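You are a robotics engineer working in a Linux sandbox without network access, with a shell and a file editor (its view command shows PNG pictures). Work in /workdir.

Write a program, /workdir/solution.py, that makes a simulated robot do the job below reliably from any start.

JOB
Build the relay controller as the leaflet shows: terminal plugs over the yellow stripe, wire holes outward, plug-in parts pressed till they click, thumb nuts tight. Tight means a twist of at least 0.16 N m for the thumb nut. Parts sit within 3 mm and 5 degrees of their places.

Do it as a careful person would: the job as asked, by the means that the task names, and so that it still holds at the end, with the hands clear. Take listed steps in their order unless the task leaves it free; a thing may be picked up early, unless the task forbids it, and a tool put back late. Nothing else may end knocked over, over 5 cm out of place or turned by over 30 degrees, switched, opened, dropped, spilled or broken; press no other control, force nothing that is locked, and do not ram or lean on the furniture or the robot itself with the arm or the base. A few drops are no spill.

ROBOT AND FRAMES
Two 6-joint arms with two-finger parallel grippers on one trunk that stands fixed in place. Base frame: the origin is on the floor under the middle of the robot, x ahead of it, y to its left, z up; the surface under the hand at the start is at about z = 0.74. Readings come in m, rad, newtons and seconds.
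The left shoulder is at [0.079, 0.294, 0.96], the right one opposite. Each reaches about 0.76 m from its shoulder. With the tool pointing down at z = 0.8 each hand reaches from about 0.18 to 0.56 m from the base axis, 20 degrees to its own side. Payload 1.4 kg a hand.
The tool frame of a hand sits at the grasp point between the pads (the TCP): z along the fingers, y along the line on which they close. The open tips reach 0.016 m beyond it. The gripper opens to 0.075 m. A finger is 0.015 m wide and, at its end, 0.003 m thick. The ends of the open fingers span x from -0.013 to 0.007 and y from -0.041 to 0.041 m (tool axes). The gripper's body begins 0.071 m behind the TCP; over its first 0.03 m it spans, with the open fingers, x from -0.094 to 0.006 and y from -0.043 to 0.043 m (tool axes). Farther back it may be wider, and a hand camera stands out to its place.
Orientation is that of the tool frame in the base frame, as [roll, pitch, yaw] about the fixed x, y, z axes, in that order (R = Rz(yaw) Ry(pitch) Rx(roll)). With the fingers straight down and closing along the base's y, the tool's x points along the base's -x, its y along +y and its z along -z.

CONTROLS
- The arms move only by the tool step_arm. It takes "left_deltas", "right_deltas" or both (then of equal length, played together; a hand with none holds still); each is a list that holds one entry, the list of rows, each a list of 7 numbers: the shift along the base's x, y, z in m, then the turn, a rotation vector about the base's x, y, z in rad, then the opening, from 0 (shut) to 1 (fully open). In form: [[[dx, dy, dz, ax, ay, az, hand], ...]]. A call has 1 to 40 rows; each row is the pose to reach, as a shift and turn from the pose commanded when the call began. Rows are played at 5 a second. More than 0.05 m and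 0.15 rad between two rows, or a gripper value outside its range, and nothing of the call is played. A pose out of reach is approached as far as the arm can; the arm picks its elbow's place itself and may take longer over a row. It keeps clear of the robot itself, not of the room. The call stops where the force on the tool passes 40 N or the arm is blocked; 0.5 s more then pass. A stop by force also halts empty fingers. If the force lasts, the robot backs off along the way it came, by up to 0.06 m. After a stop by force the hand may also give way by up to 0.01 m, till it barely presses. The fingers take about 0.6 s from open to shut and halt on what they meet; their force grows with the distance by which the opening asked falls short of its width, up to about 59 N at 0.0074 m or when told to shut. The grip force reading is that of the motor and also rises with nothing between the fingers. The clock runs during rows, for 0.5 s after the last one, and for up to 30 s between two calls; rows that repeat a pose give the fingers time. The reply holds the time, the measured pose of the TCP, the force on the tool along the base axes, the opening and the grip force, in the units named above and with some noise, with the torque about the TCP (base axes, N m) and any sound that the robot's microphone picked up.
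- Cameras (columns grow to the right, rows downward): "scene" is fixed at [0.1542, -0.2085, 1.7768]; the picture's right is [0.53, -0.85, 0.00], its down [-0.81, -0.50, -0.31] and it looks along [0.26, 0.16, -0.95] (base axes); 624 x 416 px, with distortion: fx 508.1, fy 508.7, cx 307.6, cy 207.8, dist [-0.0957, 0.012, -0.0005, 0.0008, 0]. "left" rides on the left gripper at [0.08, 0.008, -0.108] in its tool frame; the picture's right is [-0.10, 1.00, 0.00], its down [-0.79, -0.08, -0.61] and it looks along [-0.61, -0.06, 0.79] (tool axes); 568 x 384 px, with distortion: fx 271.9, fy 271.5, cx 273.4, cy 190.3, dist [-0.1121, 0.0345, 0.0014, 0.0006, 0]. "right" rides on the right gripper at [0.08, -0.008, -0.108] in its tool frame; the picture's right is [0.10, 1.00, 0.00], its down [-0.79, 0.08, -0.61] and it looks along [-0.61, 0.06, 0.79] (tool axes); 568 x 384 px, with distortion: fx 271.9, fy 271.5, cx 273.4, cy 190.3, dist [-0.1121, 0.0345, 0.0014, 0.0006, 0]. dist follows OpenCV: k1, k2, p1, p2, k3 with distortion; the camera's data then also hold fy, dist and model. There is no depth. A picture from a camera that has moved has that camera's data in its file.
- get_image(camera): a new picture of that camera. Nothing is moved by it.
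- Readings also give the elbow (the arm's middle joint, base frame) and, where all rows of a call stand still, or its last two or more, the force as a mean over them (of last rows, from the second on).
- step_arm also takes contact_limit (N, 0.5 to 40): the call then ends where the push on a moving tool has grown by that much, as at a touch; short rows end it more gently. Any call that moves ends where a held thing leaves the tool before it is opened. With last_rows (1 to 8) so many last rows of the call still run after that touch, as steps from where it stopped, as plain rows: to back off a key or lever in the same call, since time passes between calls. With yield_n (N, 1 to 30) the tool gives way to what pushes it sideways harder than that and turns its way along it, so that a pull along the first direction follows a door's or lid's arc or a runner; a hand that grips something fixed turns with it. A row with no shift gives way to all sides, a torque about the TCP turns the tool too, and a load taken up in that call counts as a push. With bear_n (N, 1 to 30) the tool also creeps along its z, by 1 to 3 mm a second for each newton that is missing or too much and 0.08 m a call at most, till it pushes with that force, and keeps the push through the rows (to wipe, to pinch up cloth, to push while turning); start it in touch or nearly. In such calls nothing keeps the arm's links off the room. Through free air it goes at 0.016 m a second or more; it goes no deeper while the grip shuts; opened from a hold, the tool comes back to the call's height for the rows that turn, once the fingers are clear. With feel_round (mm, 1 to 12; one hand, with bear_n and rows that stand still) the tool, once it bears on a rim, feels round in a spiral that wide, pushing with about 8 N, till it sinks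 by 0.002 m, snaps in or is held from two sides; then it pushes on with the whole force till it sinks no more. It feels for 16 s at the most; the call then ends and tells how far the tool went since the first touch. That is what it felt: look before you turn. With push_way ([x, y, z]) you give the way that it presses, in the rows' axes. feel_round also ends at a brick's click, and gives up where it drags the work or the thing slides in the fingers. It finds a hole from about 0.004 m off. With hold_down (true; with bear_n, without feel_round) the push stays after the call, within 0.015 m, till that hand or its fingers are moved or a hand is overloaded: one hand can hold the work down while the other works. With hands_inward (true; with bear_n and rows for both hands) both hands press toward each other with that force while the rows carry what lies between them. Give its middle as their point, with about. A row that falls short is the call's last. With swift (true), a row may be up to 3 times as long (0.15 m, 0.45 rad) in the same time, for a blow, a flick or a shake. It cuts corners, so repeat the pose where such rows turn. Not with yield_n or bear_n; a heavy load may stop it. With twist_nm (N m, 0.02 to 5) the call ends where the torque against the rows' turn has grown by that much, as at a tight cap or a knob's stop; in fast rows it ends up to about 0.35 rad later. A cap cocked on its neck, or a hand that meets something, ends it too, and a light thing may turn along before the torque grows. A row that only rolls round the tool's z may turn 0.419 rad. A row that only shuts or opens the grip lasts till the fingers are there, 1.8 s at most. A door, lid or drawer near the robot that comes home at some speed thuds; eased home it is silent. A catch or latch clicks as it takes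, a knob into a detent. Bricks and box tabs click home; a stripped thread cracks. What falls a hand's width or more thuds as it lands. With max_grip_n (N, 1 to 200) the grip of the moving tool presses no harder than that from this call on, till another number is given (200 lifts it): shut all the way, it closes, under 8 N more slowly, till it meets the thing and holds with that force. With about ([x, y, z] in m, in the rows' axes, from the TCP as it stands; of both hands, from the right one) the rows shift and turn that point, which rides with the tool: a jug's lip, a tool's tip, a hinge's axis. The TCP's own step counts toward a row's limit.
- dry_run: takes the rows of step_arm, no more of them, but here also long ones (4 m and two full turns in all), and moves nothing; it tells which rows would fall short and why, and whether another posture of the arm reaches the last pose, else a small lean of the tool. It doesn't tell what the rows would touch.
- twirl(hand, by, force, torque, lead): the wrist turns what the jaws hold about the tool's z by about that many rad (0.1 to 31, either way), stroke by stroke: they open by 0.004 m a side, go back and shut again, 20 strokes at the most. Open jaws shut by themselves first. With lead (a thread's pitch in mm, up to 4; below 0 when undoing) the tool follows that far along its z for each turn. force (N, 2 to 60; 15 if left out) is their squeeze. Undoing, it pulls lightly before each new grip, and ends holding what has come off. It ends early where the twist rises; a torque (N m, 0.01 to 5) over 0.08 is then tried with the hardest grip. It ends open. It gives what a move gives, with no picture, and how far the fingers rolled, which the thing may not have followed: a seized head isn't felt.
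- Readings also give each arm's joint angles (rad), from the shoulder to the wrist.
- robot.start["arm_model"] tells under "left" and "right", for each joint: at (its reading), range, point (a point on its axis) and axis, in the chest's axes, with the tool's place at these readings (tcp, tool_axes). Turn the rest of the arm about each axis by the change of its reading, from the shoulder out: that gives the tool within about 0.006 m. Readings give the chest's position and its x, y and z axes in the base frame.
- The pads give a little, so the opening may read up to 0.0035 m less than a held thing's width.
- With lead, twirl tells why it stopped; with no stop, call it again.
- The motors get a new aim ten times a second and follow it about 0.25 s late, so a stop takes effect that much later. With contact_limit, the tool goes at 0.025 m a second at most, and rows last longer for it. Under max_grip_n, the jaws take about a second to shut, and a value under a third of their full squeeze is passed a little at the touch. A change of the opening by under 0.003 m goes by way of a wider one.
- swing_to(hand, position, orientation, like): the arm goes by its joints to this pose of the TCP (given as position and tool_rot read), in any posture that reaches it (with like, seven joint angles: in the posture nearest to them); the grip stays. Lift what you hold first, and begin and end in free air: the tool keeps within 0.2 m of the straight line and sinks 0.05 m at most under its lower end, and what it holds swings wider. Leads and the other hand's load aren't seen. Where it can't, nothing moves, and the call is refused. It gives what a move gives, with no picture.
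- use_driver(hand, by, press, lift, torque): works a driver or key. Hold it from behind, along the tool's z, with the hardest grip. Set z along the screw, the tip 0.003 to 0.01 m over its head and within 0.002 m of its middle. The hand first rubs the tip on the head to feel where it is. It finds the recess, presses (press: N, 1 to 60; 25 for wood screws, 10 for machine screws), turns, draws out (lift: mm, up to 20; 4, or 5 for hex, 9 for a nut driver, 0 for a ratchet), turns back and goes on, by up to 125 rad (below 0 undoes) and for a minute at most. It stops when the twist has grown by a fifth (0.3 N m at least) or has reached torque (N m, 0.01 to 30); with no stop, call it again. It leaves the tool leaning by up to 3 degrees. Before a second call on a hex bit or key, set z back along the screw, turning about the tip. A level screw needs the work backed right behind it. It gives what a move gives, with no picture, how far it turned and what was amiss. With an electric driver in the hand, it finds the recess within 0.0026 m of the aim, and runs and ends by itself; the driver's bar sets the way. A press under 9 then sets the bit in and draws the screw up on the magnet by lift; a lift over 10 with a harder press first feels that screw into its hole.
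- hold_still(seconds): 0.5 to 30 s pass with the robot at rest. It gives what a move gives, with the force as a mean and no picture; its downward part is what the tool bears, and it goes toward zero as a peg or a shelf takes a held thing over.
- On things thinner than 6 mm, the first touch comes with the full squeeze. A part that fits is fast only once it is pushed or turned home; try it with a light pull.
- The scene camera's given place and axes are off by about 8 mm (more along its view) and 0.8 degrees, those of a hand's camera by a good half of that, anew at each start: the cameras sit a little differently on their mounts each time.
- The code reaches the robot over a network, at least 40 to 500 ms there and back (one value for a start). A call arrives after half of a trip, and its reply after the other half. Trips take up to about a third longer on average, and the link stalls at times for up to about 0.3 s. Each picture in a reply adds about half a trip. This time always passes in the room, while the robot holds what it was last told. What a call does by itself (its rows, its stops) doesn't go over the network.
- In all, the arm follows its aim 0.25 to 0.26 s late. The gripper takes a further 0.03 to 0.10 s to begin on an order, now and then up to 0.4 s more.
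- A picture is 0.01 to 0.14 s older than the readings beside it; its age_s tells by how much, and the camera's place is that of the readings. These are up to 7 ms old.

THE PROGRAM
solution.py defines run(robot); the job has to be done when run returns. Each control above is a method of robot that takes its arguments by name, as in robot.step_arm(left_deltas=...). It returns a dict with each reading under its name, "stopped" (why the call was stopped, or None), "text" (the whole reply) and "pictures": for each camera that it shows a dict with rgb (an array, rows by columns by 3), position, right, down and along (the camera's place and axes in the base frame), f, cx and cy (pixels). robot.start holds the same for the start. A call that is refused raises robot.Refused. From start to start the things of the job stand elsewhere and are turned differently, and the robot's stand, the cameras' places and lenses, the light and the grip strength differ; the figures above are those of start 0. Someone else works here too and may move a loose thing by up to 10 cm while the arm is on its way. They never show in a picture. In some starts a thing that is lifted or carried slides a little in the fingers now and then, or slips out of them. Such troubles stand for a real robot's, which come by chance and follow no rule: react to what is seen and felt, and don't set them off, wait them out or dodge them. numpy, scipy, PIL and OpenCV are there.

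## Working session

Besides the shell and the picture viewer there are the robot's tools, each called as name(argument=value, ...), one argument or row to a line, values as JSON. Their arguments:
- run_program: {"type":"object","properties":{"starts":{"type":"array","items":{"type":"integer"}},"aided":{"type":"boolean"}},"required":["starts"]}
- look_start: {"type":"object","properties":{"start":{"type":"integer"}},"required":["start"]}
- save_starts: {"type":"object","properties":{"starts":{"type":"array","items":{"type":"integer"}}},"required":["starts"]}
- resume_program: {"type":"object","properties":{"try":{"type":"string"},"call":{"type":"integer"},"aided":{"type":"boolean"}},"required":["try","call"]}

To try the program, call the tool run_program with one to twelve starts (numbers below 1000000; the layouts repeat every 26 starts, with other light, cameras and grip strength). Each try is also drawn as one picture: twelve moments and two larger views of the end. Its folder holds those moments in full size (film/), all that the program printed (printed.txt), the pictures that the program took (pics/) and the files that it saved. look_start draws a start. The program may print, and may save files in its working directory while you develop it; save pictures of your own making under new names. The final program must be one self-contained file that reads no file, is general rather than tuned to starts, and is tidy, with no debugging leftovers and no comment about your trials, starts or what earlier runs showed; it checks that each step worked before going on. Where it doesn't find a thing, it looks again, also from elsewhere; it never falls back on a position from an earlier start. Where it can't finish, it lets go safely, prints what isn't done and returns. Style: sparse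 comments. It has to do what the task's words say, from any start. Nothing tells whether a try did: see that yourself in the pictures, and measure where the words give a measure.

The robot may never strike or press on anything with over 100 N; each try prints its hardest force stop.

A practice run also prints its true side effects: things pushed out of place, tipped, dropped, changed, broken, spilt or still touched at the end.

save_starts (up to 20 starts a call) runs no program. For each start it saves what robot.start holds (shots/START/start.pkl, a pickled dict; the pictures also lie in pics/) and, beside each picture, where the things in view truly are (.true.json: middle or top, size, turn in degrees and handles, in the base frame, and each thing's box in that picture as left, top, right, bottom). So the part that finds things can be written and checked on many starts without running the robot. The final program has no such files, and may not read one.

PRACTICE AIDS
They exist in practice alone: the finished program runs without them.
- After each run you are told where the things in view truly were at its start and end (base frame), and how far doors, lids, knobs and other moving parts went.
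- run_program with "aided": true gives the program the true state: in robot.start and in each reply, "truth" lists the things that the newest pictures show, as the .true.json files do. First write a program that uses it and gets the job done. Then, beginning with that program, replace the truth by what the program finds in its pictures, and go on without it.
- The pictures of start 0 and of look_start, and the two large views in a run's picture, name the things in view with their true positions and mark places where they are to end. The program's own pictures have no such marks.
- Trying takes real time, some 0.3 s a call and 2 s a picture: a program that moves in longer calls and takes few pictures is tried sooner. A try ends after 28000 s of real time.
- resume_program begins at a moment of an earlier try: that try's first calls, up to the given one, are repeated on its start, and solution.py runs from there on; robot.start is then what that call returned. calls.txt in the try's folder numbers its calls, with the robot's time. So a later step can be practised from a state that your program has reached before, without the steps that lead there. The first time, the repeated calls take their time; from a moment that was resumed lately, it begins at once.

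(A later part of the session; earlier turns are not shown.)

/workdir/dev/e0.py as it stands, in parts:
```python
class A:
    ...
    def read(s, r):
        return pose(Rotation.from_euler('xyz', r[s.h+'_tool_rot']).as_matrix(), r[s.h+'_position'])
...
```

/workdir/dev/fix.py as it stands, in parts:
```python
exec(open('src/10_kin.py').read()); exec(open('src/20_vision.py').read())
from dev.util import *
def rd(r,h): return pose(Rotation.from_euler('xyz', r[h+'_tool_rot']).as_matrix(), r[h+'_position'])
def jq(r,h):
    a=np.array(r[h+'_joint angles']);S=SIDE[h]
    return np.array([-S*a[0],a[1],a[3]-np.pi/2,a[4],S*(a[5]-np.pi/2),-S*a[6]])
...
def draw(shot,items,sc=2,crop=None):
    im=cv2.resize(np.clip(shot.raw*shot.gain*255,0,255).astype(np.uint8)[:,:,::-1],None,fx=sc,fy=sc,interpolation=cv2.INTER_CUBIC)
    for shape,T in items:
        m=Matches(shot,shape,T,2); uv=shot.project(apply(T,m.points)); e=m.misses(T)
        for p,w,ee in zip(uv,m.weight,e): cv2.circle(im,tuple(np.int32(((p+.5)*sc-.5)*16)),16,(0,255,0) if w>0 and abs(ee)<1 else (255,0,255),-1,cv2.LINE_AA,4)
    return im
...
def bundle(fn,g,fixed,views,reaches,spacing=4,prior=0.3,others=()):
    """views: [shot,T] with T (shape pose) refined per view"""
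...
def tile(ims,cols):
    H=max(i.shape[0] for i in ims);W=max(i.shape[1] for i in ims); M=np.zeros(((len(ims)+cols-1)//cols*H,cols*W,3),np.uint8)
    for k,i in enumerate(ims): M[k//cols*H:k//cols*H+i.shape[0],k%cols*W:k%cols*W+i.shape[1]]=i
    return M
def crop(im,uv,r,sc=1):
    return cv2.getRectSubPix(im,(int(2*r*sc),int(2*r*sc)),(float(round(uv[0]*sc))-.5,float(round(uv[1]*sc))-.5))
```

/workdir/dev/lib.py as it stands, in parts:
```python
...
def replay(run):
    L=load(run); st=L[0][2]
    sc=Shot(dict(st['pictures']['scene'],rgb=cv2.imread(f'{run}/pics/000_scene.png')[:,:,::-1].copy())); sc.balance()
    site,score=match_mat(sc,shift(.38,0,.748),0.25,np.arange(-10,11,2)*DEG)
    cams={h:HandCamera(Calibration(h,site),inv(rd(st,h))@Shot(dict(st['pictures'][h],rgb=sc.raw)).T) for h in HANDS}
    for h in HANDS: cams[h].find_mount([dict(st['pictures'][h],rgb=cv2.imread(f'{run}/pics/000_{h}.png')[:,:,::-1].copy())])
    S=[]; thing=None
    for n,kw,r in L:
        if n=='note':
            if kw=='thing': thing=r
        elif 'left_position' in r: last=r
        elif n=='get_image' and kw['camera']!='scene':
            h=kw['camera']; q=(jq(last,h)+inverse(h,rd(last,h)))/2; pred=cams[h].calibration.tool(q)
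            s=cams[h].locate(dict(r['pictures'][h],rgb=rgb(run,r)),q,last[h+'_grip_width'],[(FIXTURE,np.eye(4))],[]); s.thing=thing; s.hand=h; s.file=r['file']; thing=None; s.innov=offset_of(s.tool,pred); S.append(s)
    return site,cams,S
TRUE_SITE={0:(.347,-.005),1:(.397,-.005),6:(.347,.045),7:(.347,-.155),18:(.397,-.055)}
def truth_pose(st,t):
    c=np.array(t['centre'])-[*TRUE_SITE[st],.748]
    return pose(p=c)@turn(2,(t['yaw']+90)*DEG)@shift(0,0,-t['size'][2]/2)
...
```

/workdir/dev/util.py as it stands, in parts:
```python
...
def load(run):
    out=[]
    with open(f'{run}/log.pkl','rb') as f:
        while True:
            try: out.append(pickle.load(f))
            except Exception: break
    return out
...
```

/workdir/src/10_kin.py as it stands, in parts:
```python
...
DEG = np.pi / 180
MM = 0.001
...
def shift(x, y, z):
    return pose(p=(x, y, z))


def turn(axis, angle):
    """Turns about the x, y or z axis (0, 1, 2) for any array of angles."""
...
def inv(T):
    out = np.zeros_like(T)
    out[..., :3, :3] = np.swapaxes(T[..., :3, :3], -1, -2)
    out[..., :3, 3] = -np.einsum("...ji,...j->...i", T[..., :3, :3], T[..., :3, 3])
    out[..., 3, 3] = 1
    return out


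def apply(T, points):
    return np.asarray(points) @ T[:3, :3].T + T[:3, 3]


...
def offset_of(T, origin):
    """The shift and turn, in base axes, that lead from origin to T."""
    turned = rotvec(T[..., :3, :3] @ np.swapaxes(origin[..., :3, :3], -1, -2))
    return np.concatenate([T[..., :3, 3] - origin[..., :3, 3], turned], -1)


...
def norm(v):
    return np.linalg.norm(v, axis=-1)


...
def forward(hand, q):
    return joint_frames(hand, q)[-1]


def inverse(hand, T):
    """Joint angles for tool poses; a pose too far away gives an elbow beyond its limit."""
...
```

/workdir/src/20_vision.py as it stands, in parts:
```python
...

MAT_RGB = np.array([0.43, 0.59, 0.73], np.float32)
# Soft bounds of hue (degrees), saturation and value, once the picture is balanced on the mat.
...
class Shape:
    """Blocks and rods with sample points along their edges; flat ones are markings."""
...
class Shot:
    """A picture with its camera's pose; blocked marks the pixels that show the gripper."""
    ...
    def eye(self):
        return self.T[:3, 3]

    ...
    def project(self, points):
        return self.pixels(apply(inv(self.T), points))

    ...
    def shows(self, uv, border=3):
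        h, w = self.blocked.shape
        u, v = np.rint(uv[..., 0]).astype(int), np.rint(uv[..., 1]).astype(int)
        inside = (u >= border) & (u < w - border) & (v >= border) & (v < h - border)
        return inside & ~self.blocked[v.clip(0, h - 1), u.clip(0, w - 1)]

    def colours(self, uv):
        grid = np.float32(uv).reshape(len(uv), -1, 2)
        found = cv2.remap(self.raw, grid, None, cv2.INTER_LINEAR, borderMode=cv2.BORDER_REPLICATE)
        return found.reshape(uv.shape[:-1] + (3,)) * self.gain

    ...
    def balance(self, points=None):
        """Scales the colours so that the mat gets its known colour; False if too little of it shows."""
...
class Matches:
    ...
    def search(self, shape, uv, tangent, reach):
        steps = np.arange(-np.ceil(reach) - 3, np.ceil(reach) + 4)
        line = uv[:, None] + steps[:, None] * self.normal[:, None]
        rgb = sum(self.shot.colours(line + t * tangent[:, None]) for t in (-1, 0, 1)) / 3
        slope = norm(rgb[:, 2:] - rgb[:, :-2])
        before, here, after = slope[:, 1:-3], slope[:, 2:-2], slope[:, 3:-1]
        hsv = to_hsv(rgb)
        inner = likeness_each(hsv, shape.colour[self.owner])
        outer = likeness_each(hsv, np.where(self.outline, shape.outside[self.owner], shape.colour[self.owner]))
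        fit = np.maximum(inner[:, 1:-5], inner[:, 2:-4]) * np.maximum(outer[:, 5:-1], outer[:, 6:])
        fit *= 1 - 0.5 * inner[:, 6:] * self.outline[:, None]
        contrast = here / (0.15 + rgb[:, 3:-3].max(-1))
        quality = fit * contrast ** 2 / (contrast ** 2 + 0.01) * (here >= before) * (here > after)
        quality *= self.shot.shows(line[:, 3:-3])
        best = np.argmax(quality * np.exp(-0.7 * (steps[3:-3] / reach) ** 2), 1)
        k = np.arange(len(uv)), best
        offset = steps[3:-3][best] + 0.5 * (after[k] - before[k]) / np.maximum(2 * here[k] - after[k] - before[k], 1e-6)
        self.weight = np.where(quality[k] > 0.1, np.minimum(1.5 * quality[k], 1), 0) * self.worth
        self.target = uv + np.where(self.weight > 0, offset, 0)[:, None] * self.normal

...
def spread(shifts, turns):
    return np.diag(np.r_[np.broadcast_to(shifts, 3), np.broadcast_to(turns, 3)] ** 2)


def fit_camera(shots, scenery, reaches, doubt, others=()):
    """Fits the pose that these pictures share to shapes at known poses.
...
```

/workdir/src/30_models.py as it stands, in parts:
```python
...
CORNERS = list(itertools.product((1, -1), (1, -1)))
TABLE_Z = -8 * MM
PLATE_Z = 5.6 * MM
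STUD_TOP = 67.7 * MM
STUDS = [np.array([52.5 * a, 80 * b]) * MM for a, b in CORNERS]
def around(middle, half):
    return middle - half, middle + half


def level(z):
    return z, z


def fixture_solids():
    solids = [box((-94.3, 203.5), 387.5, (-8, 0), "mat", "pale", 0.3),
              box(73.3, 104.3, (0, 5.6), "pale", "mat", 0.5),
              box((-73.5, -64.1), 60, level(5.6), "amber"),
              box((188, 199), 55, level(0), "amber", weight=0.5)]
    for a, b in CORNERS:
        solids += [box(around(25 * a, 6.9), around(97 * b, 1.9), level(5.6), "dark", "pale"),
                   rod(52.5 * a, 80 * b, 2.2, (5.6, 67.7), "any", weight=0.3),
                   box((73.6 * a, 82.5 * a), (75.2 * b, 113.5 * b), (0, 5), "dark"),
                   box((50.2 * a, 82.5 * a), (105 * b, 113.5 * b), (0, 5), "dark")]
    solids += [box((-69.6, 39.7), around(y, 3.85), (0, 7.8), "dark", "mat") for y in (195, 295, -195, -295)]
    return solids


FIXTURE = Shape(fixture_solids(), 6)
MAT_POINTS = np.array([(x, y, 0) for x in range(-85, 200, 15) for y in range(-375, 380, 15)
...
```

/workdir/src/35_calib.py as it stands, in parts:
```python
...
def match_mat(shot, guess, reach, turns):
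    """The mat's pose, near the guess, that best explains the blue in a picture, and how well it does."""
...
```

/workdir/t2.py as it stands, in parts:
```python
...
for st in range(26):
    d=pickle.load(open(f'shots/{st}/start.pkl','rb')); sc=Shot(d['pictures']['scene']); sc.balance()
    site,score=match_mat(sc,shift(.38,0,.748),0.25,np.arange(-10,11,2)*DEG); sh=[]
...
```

View /workdir/v/a.png

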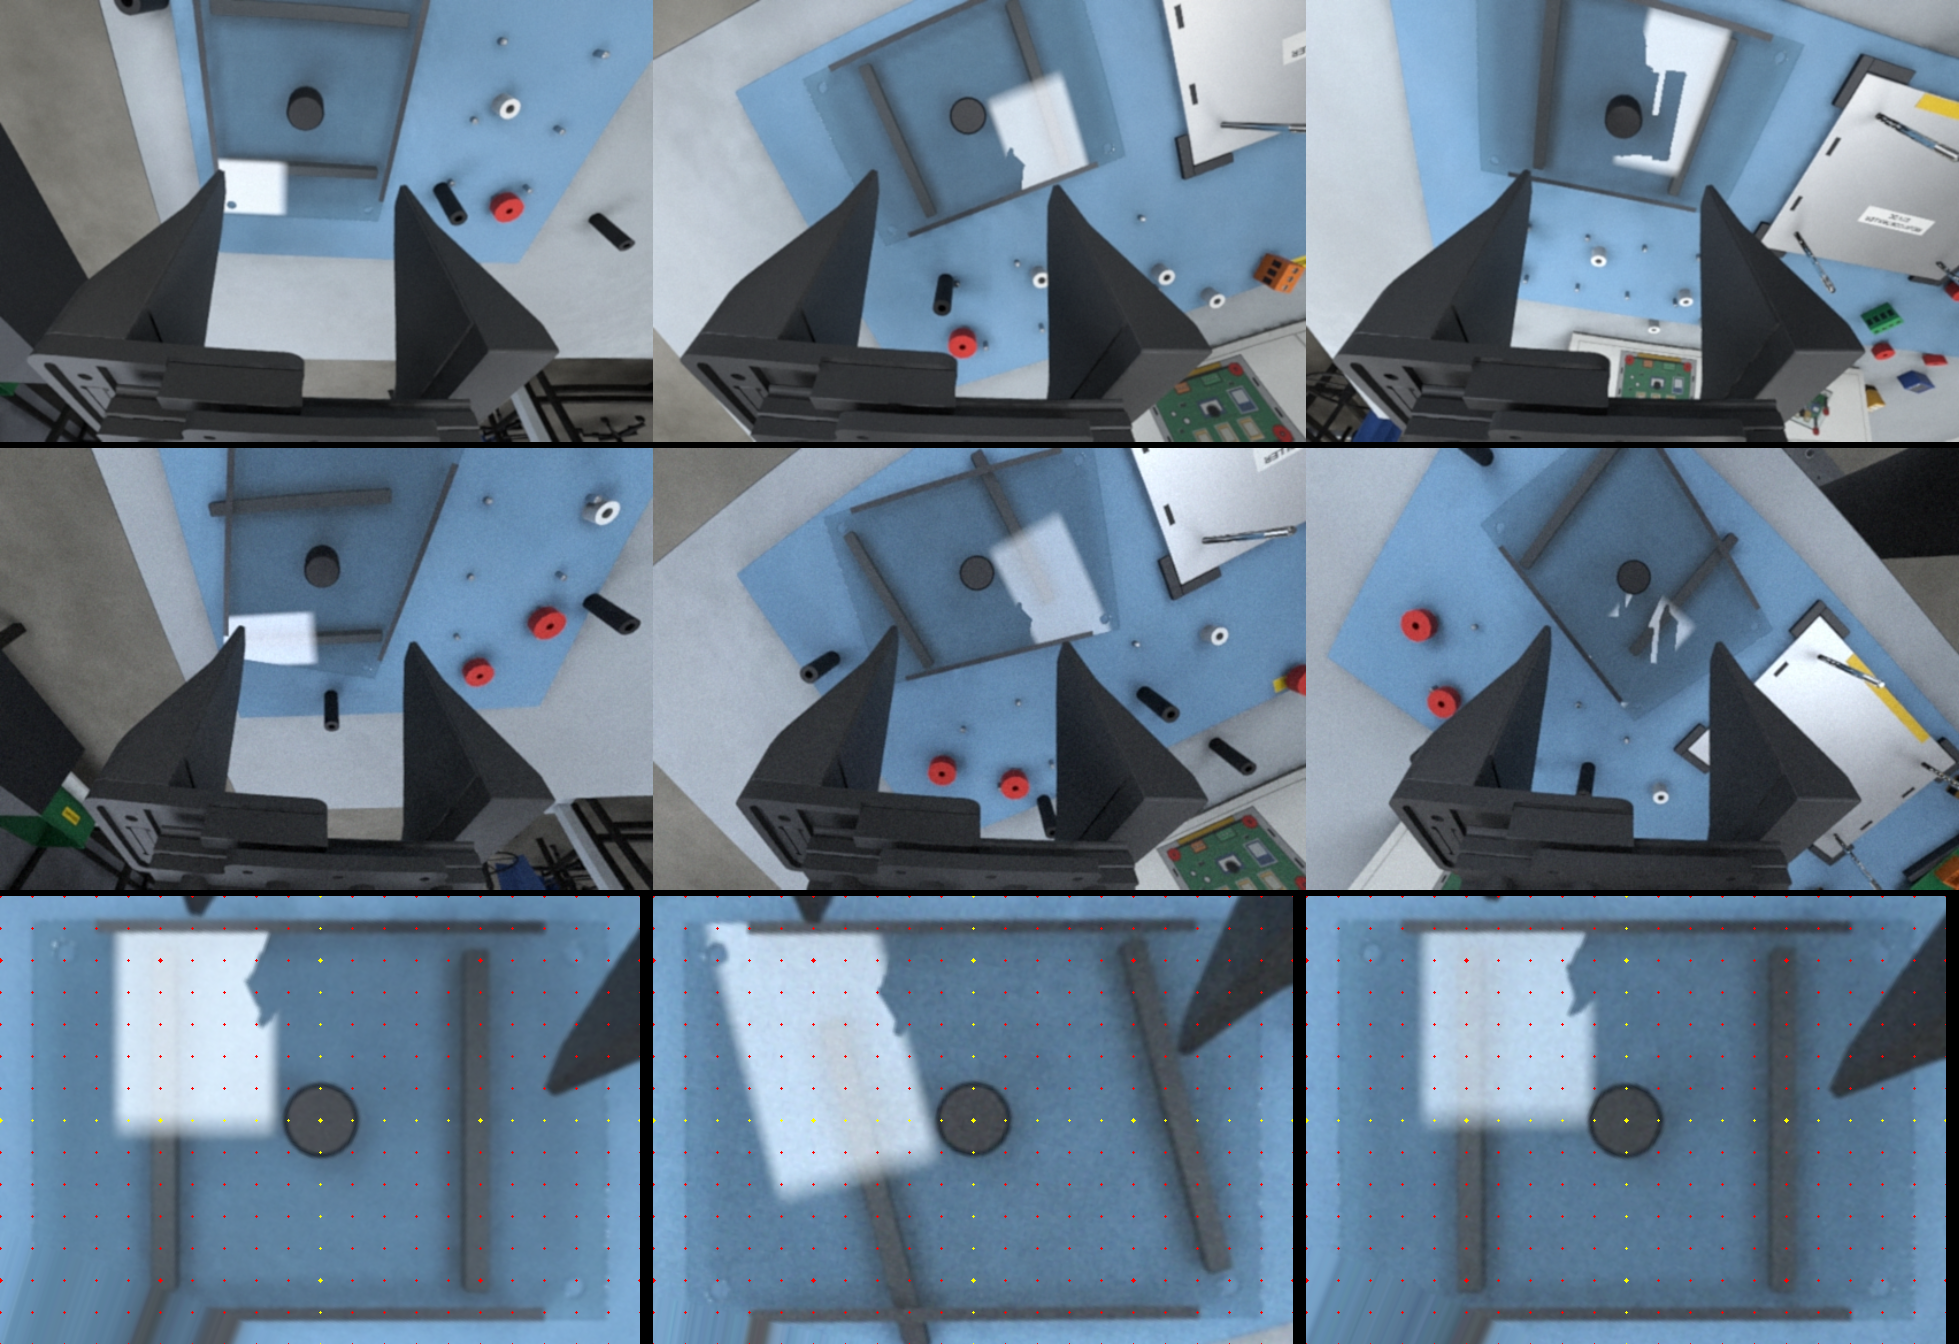

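```bash
cd /workdir && cat > t4.py <<'E'
exec(open('dev/lib.py').read())
D=pickle.load(open('v/S.pkl','rb'))
g=dict(bx=62.5,by=90,bz=3,s0=58.5,s1=62.5,sy=70,sz=3.6,kr=10,kz=22)
def cover(g):
    g=type('g',(),g)
    return [box(g.bx,g.by,level(g.bz),'any',weight=.4),rod(0,0,g.kr,(g.bz,g.kz),'dark')]+[box((k*g.s0,k*g.s1),g.sy,(g.bz,g.sz),'dark') for k in (1,-1)]
views=[[s,truth_pose(st,s.thing)] for st in (0,1,18) for s in D[st][1] if s.thing and s.thing['name']=='clear cover']
g=bundle(cover,g,{'by','bz'},views,(3,3,2,2,2,1.5,1.5),spacing=2)
print(np.round(1e3*np.mean([offset_of(T,truth_pose(st,s.thing)) for (s,T),st in zip(views,[0]*8+[1]*8+[18]*8)],0),1))
print(np.round(1e3*np.std([offset_of(T,truth_pose(st,s.thing)) for (s,T),st in zip(views,[0]*8+[1]*8+[18]*8)],0),1))
ims=[]
for st,i0 in ((7,6),(7,14),(7,22),(1,20),(6,27),(18,20),(6,59),(7,34)):
    for i in range(i0,i0+8):
        S=D[st][1]
        if i<len(S) and S[i].thing and S[i].thing['centre']==S[i0].thing['centre']:
            s=S[i]; c=np.array(s.thing['centre'])-[*TRUE_SITE[st],.748]
            r=0.026*272/apply(inv(s.T),c)[2]
            ims.append(cv2.resize(crop(np.clip(s.raw*s.gain*255,0,255).astype(np.uint8)[:,:,::-1].copy(),s.project(c),r),(200,200),interpolation=cv2.INTER_CUBIC))
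        else: ims.append(np.zeros((200,200,3),np.uint8))
cv2.imwrite('v/a.png',tile(ims,8))
E
python t4.py
```

```text
share 0.76 med 0.08 bx=62.67, s0=58.58, s1=62.62, sy=70.06, sz=3.17, kr=10.83, kz=19.21
[ 0.3 -0.   0.5  2.2  1.6  3.7]
[0.2 0.1 0.3 2.8 1.3 4.5]
```

View /workdir/v/a.png

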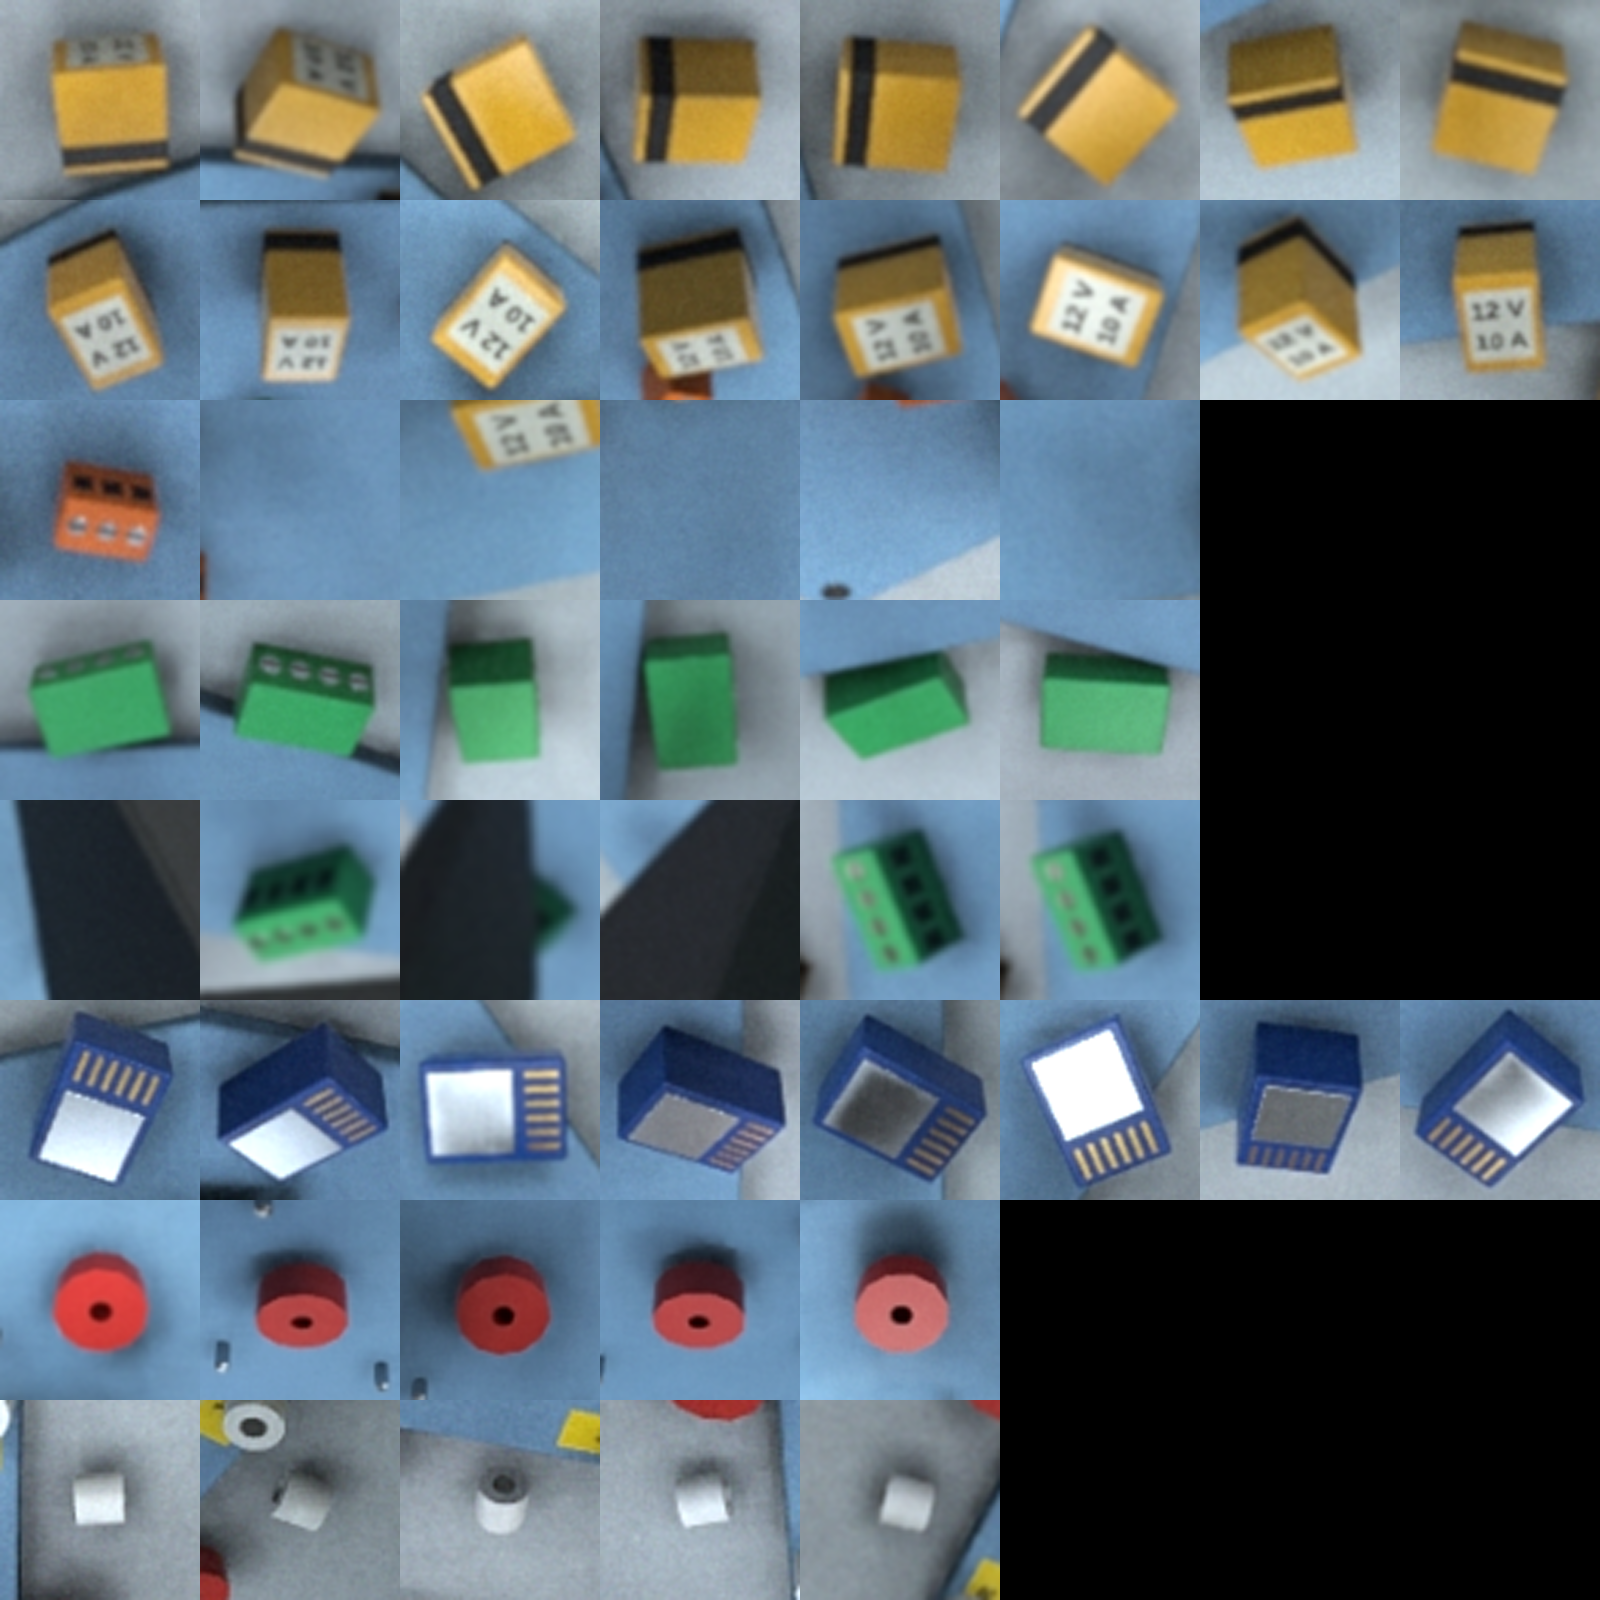

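```bash
cd /workdir && cat > t4.py <<'E'
exec(open('dev/lib.py').read())
D=pickle.load(open('v/S.pkl','rb'))
def V(name,flip=0): return [[s,truth_pose(st,s.thing)@turn(2,flip)] for st in D for s in D[st][1] if s.thing and s.thing['name']==name and s.thing['tilt']==0 and s.shows(s.project(truth_pose(st,s.thing)[:3,3]))]
def ns(g): return type('g',(),g)
def relay(g):
    g=ns(g); return [box(g.x,g.y,(g.b1,g.z),'amber'),box(g.bx,g.by,(g.b0,g.b1),'dark'),box(g.lx,g.ly,level(g.z),'white','amber')]
def module(g):
    g=ns(g); return [box(g.x,g.y,(0,g.z),'navy'),box((g.s0,g.s1),g.sy,level(g.sz),'any','navy')]
def nut(g):
    g=ns(g); return [rod(0,0,g.r,(g.z0,g.z),'red'),rod(0,0,g.h,level(g.z),'any','red')]
def sp(g):
    g=ns(g); return [rod(0,0,g.r,(0,g.z),'any'),rod(0,0,g.h,level(g.z),'any','white')]
def lsp(g):
    g=ns(g); return [rod(0,0,g.r,(0,g.z),'dark'),rod(0,0,g.h,level(g.z),'any','any')]
def green(g):
    g=ns(g); return [box(g.x,g.y,(0,g.z),'green')]+[box(level(-g.x),around(k*g.p,g.hw),(g.h0,g.h1),'any','green') for k in (-1.5,-.5,.5,1.5)]+[rod(g.sx,k*g.p,g.sr,level(g.z+.4),'any','green') for k in (-1.5,-.5,.5,1.5)]
ims=[]
for name,fn,g,fx in (('plug-in relay',relay,dict(x=14,y=10,z=30,b0=2,b1=7,bx=14.1,by=10.1,lx=10,ly=8),{'x','z'}),('processor module',module,dict(x=18,y=13,z=18,s0=-16,s1=5,sy=11,sz=19),{'x'}),
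  ('thumb nut',nut,dict(r=12,z0=4,z=14,h=2.8),{'r','z'}),('short spacer',sp,dict(r=6.5,z=12,h=2.9),{'r'}),('long spacer',lsp,dict(r=6.5,z=38,h=2.9),{'z'}),
  ('green terminal plug',green,dict(x=7.5,y=16,z=20,p=7.5,hw=2.4,h0=10,h1=16,sx=0,sr=2.5),{'y'})):
    v=V(name); T0=[T for s,T in v]; g=bundle(fn,g,fx,v,(4,3,3,2,2,2,1.5,1.5),spacing=1.5)
    print(name,len(v),np.round(1e3*np.median([offset_of(T,t) for (s,T),t in zip(v,T0)],0),1))
    for s,T in v[-4:]:
        c=apply(T,[0,0,.01]); ims.append(cv2.resize(crop(draw(s,[(Shape(fn(g),2),T)],4),s.project(c),0.026*272/apply(inv(s.T),c)[2],4),(250,250),interpolation=cv2.INTER_AREA))
cv2.imwrite('v/a.png',tile(ims,8))
# stiffness
L=load('runs/005_start26'); X=[];Y=[]
for i,(n,kw,r) in enumerate(L):
    if n=='note' and kw=='cmd' and r[0]=='left':
        rep=L[i-1][2]; q=(jq(rep,'left')+inverse('left',rd(rep,'left')))/2; qc=inverse('left',r[1])
        J=offset_of(forward('left',q+1e-6*np.eye(6)),forward('left',q)).T/1e-6
        X.append(qc-q); Y.append(J.T@np.r_[rep['left_ft_force'],rep['left_moment']])
X=np.array(X);Y=np.array(Y)
for j in range(6): p=np.polyfit(X[:,j],Y[:,j],1); print(j,p,np.std(Y[:,j]-np.polyval(p,X[:,j])),X[:,j].min(),X[:,j].max())
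print(rep['text'])
E
python t4.py
```

```text
share 0.70 med 0.17 y=9.87, b0=1.40(±0.2), b1=7.68(±0.2), bx=14.14, by=10.07, lx=10.32, ly=8.47
plug-in relay 28 [ 0.8 -0.9 -3.3  3.5  1.9  3.3]
share 0.61 med 0.14 y=12.90, z=18.66(±0.2), s0=-16.31, s1=5.09, sy=10.62, sz=19.49(±0.2)
processor module 13 [  1.5  -0.9  -2.  -13.9  -5.7   3.2]
share 0.90 med 0.07 z0=3.31(±0.3), h=2.63
thumb nut 5 [ 0.9  2.2 -5.3  7.5 -2.1 -0. ]
share 0.67 med 0.07 z=12.39(±0.2), h=2.61
short spacer 29 [  0.4   0.6  -1.3   2.3 -11.1  -0. ]
share 0.89 med 0.06 r=6.29, h=2.66
long spacer 39 [ 0.   0.3 -0.1  1.4  1.9 -0. ]
share 0.69 med 0.18 x=7.39, z=21.10(±0.3), p=7.86, hw=2.41, h0=8.49(±0.4), h1=16.07(±0.5), sx=0.14, sr=2.34
green terminal plug 9 [ 5.  -1.4 -4.3  6.1 -5.  -1.3]
0 [-19.8093   0.014 ] 0.20701579019946467 -0.008737742697701112 0.009833572453932904
1 [-1.9518  0.1139] 0.42474619569296035 -0.01960535367508731 0.030272610161075852
2 [-22.42    0.058] 0.8668637394170611 -0.03922889236198951 0.00886892715072607
3 [-50.3185   0.0845] 0.6122446096116759 -0.012336141527210076 0.012576155197965733
4 [-4.7908 -0.0114] 0.09842301116752075 -0.013801946785811217 0.009186197804535778
5 [-4.905   0.0043] 0.043498609573443384 -0.010342190559881281 0.01624983462380486
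time: 173.1
left_position: [0.3596, 0.0601, 0.8695]
left_tool_rot: [3.14, -0.003, 2.646]
left_ft_force: [-2.1, 2.1, -0.3]
left_moment: [0.03, 0.01, -0.01]
left_grip_width: 0.075
left_finger_force: 0.0
left_joint angles: [0.658, 0.663, 0.0, 1.381, 1.101, 1.573, 0.162]
left_elbow: [0.205, 0.188, 1.1681]
right_position: [0.2685, -0.4492, 0.9815]
right_tool_rot: [-3.138, 0.0, 2.847]
right_ft_force: [-0.2, -0.3, 0.0]
right_moment: [-0.05, 0.04, 0.02]
right_grip_width: 0.075
right_finger_force: 0.1
right_joint angles: [-0.571, 0.099, 0.0, 1.716, 1.326, 1.574, -0.276]
right_elbow: [0.0991, -0.325, 1.2229]
left joints allow a turn about the tool's z of: [2.269, -1.92]
chest position: [0.0, -0.0, 0.96]
chest axes: [[1.0, 0.0, 0.0], [0.0, 1.0, 0.0], [0.0, 0.0, 1.0]]
```

View /workdir/v/a.png

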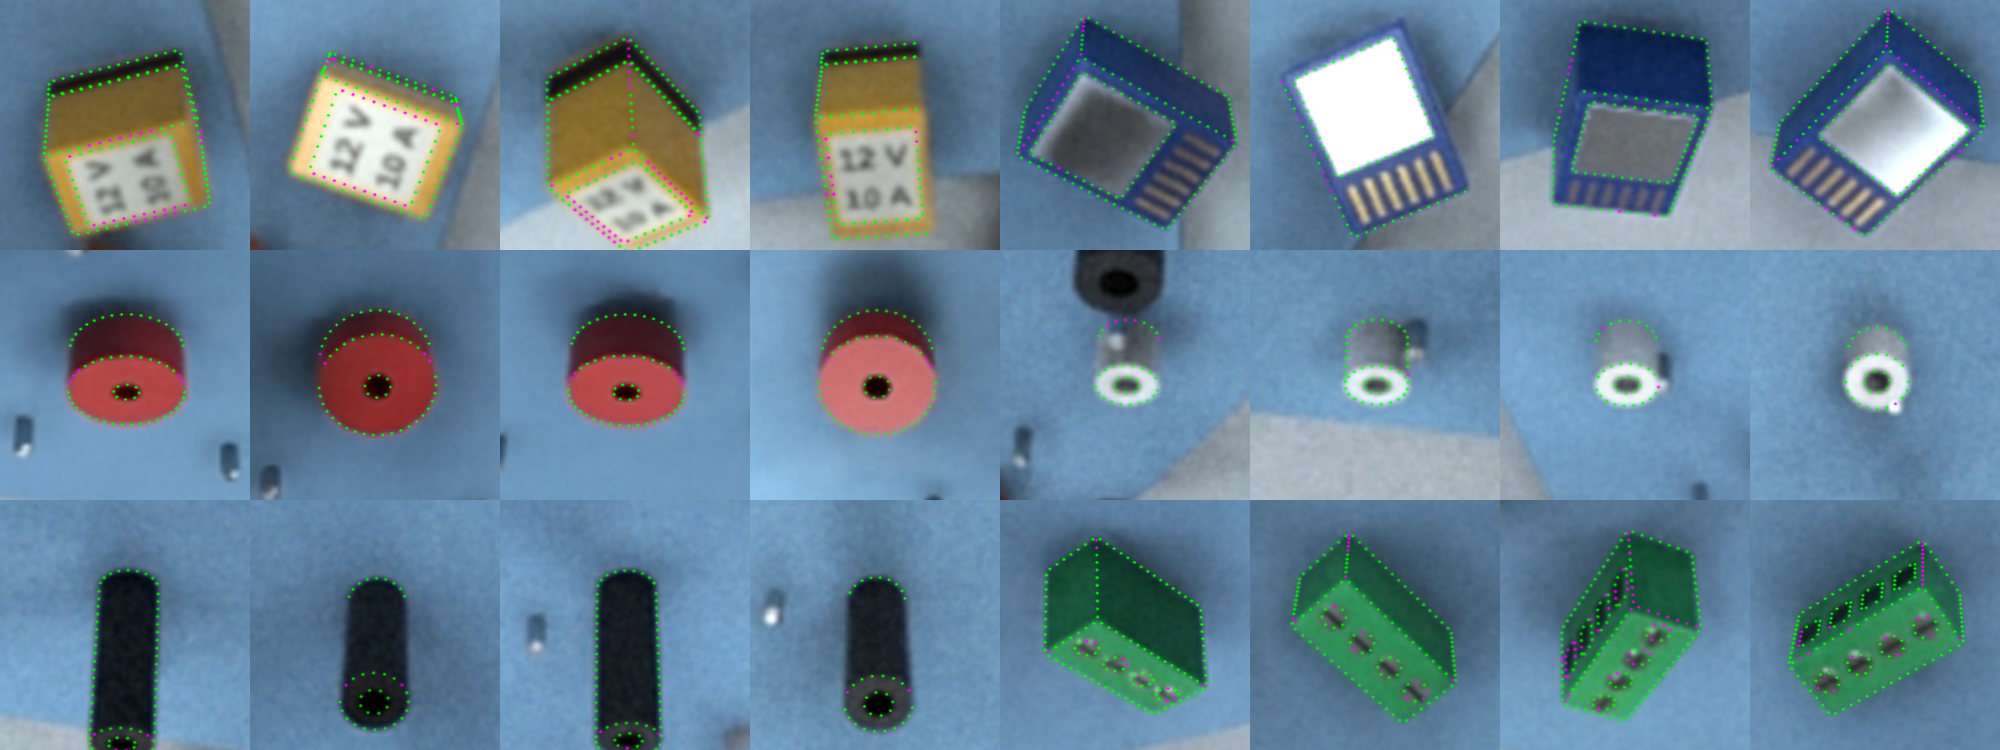

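```bash
cd /workdir && python - <<'E'
s=open('src/20_vision.py').read()
old="""        offset = steps[3:-3][best] + 0.5 * (after[k] - before[k]) / np.maximum(2 * here[k] - after[k] - before[k], 1e-6)
"""
new="""        light = rgb[k[0][:, None], best[:, None] + np.arange(1, 6)] ** GAMMA
        before, here, after = norm(light[:, 2:] - light[:, :-2]).T
        offset = steps[3:-3][best] + np.clip(0.5 * (after - before) / np.maximum(2 * here - after - before, 1e-6), -1, 1)
"""
assert old in s
s=s.replace(old,new).replace("MAT_RGB =","GAMMA = 2.2\nMAT_RGB =",1)
open('src/20_vision.py','w').write(s)
E
sed -i '/^# stiffness/,$d' t4.py; python t4.py; python t3.py | head -10
```

```text
share 0.70 med 0.12 y=9.82, b0=1.69(±0.2), b1=9.02(±0.2), bx=14.23, by=10.11, lx=10.12, ly=8.28
plug-in relay 28 [ 0.5 -0.4 -3.  -1.2  8.9  1.4]
share 0.61 med 0.13 y=12.92, z=18.64(±0.2), s0=-16.13, s1=4.91, sy=10.47, sz=19.45(±0.2)
processor module 13 [ 1.3 -0.5 -1.2 -2.9 -2.8  3.4]
share 0.87 med 0.08 z0=3.20(±0.3), h=2.97
thumb nut 5 [ 0.7  1.3 -4.4  1.8 -0.   0. ]
share 0.66 med 0.07 z=12.85(±0.2), h=2.96
short spacer 29 [ 1.5  0.8 -4.7  1.  -6.9  0. ]
share 0.88 med 0.04 r=6.61, h=3.12
long spacer 39 [ 0.   0.1 -1.9  1.5  6.3  0. ]
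share 0.71 med 0.16 x=7.35, z=21.08(±0.3), p=7.76, hw=2.53, h0=8.52(±0.4), h1=16.68(±0.4), sx=0.06, sr=2.36
green terminal plug 9 [ 0.9  0.1 -1.7  4.1  6.  -5.1]
share 0.54 med 0.84 c1z=17.16(±0.2)
share 0.73 med 0.18 bx=62.55, by=90.06, bz=-0.23, hr=3.23, rx=37.78, ry=39.84, rw=12.31, rl=16.46, rz=9.24, mx=-4.17, my=56.89, mw=15.33, ml=20.31, mz=9.13, gx=-49.41, gy=27.73, gw=17.95, gl=9.61, gz=8.23(±0.2), ox=-49.49, oy=-29.99, ow=14.44, ol=9.43, oz=9.30, tx=-6.16, ty=-0.00, tw=19.13, tl=13.02, tz=25.58, lw=15.95, ll=8.96, c1x=3.78, c1y=-51.76, c1r=4.91, c1z=18.55(±0.2), c2x=-12.17, c2y=-67.74, c2r=4.05, c2z=14.58(±0.2)
[ 0.1 -0.   1.5  2.   2.5 -1.3] 0.7
[ 0.  -0.2  1.7 -0.3 -0.2 -0.9] 0.64
[ 0.  -0.1  1.7  9.   0.6 -1.3] 0.79
[ 0.1 -0.   2.   3.7 -2.5  0.4] 0.67
[-0.1 -0.1  1.7 -1.8  1.6 -0.7] 0.71
[-0.1 -0.2  1.5  7.5  1.5  2. ] 0.54
[-0.  -1.6  1.6  3.1 -1.8 -3.4] 0.41
[-0.2 -0.6  1.4  1.5  3.1  1. ] 0.49
```

```bash
cd /workdir && sed -i 's/^GAMMA = 2.2/GAMMA = 2.0/' src/20_vision.py && cat > t5.py <<'E'
exec(open('dev/lib.py').read())
GAMMA=2.0
D=pickle.load(open('v/S.pkl','rb'))
views=[[s,np.eye(4)] for st in D for s in D[st][1] if s.share>0.66]
print(len(views))
g=bundle(fixture,G,{'stx','sty'},views,(2,2,2,1.5,1.5,1.5),spacing=4)
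# leaflet
ims=[]
for st in (0,7,18):
    S=D[st][1]
    for s in [s for s in S if not s.thing][:12:3]:
        im=cv2.resize(s.raw[:,:,::-1],None,fx=.88,fy=.88); ims.append(im)
cv2.imwrite('v/a.png',tile(ims,4))
E
python t5.py
```

```text
94
share 0.75 med 0.15 mx0=-93.66, mx1=203.62, my=388.61(±0.2), px=73.12, py=103.91, pz=4.83, sx0=-73.32, sx1=-63.78, sy=60.28, ly=97.02, lx=24.97, lw=2.15, ll=7.12, stz=66.73(±0.2), sr=2.33, bx=82.60, by=113.60, bix=73.43, biy=104.60, blx=49.99, bly=75.06, bz=4.37, rx0=-69.74, rx1=39.86, rw=3.93, rz=7.54, r1=194.96, r2=294.86(±0.2), r3=-194.95, r4=-294.86(±0.2), kx0=187.65, kx1=199.86, ky=55.09
```

View /workdir/v/a.png

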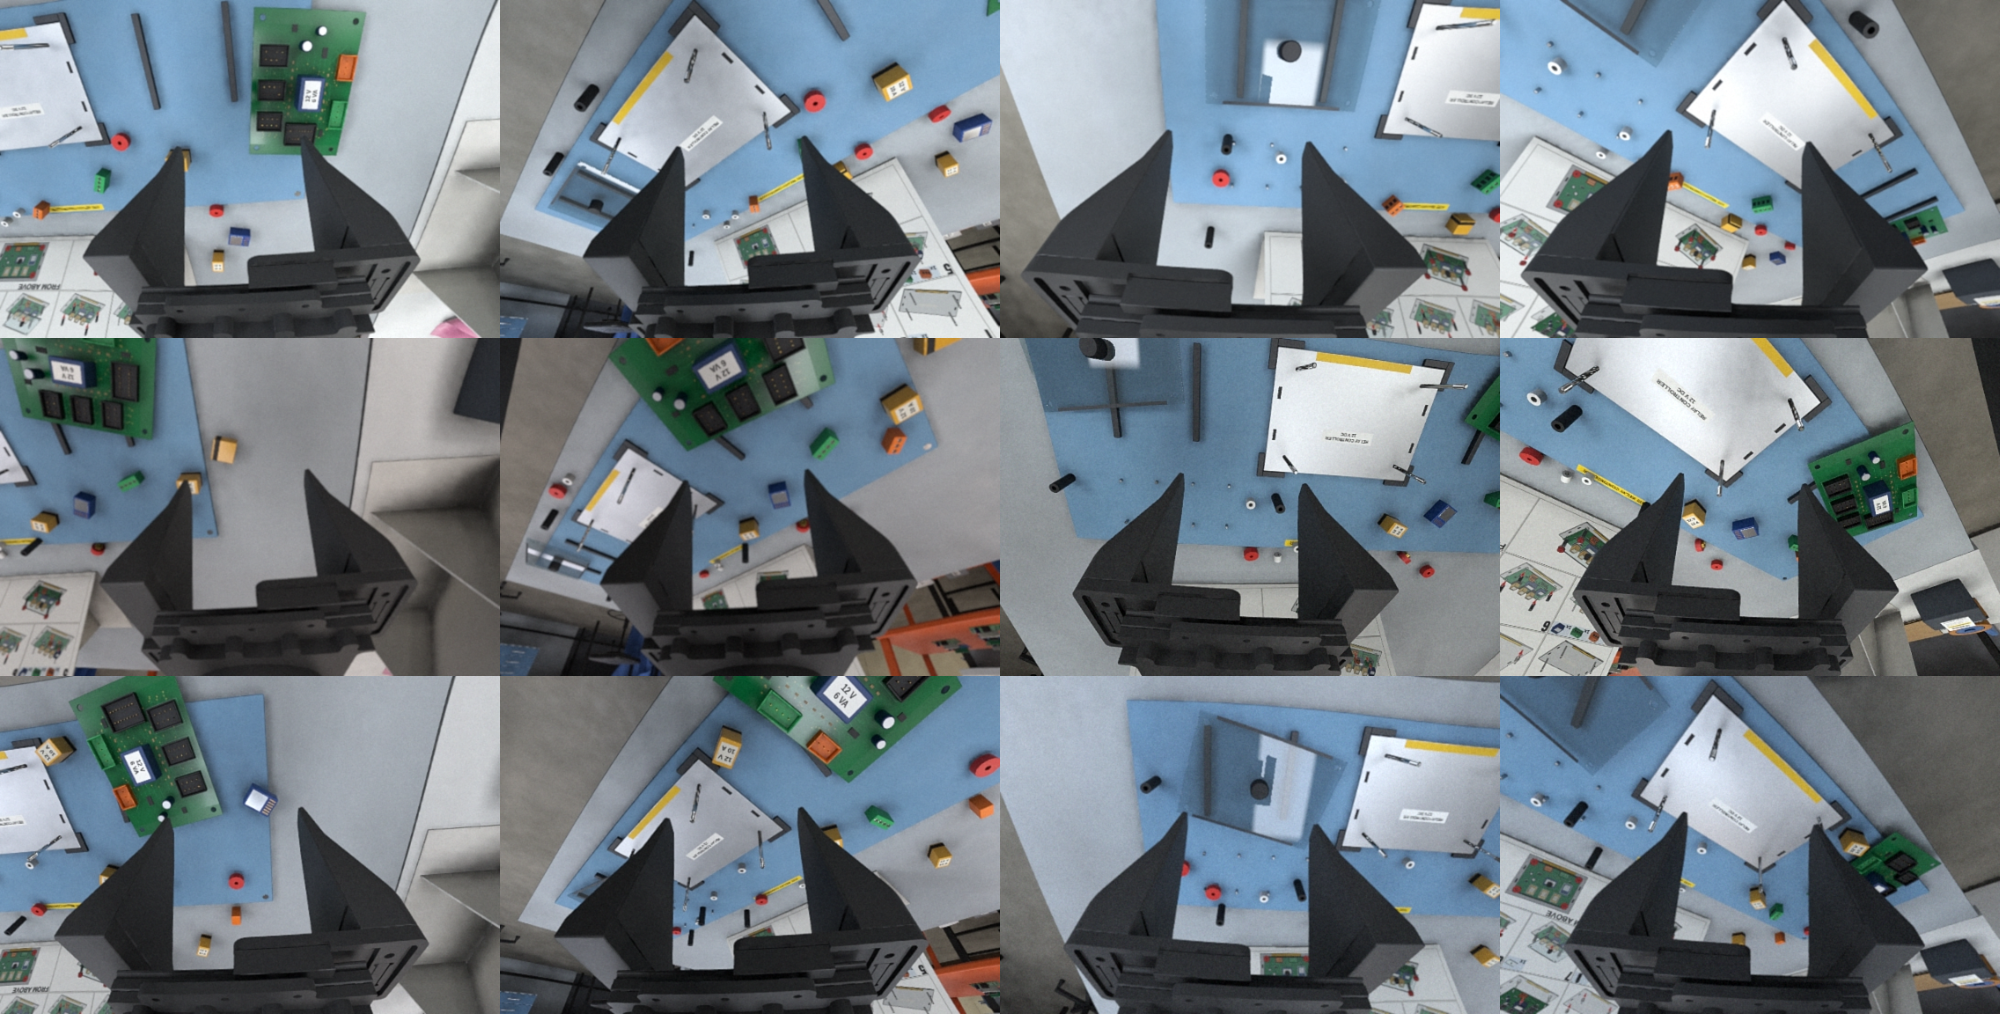

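```bash
cd /workdir && python - <<'E'
s=open('src/30_models.py').read()
a=s.index('def fixture_solids'); b=s.index('FIXTURE = ')
s=s[:a]+'''def fixture_solids():
    solids = [box((-93.7, 203.6), 388.6, (-8, 0), "mat", "pale", 0.3),
              box(73.1, 103.9, (0, 5), "pale", "mat", 0.5),
              box((-73.3, -63.8), 60.2, level(5), "amber"),
              box((187.7, 199.8), 55, level(0), "amber", weight=0.5)]
    for a, b in CORNERS:
        solids += [box(around(25 * a, 7.1), around(97 * b, 2.1), level(5), "dark", "pale"),
                   rod(52.5 * a, 80 * b, 2.35, (5, 67), "any", weight=0.3),
                   box((73.4 * a, 82.6 * a), (75 * b, 113.6 * b), (0, 4.5), "dark"),
                   box((50 * a, 82.6 * a), (104.6 * b, 113.6 * b), (0, 4.5), "dark")]
    solids += [box((-69.8, 39.9), around(y, 3.95), (0, 7.8), "dark", "mat") for y in (195, 295, -195, -295)]
    return solids


'''+s[b:]
s=s.replace("PLATE_Z = 5.6","PLATE_Z = 5").replace("STUD_TOP = 67.7","STUD_TOP = 67")
open('src/30_models.py','w').write(s)
E
cat > t5.py <<'E'
exec(open('dev/lib.py').read())
ims=[];cams={}
for st in range(26):
    d=pickle.load(open(f'shots/{st}/start.pkl','rb')); sc=Shot(d['pictures']['scene']); sc.balance()
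    site,score=match_mat(sc,shift(.38,0,.748),0.25,np.arange(-10,11,2)*DEG)
    sc.T=inv(site)@sc.T
    sc.T,info,share=fit_camera([sc],[(FIXTURE,np.eye(4))],(10,6,4,2,2),spread(.03,.04))
    cams[st]=sc
    X,Y=np.meshgrid(np.arange(600,-180,-3.6),np.arange(650,-650,-3.6),indexing='ij')
    im=np.clip(sc.colours(sc.project(np.stack([X,Y,0*X-8],-1)*MM))*255,0,255).astype(np.uint8)[:,:,::-1].copy()
    for x in (-135,265):
        for y in (-240,175): cv2.circle(im,(int((650-y)/3.6),int((600-x)/3.6)),2,(0,0,255),-1)
    cv2.putText(im,'%d %.2f %.2f %.2f'%(st,share,*site[:2,3]),(3,14),0,0.45,(0,255,255),1)
    ims.append(im)
cv2.imwrite('v/a.png',tile(ims,5))
E
python t5.py
```

```text
(no output)
```

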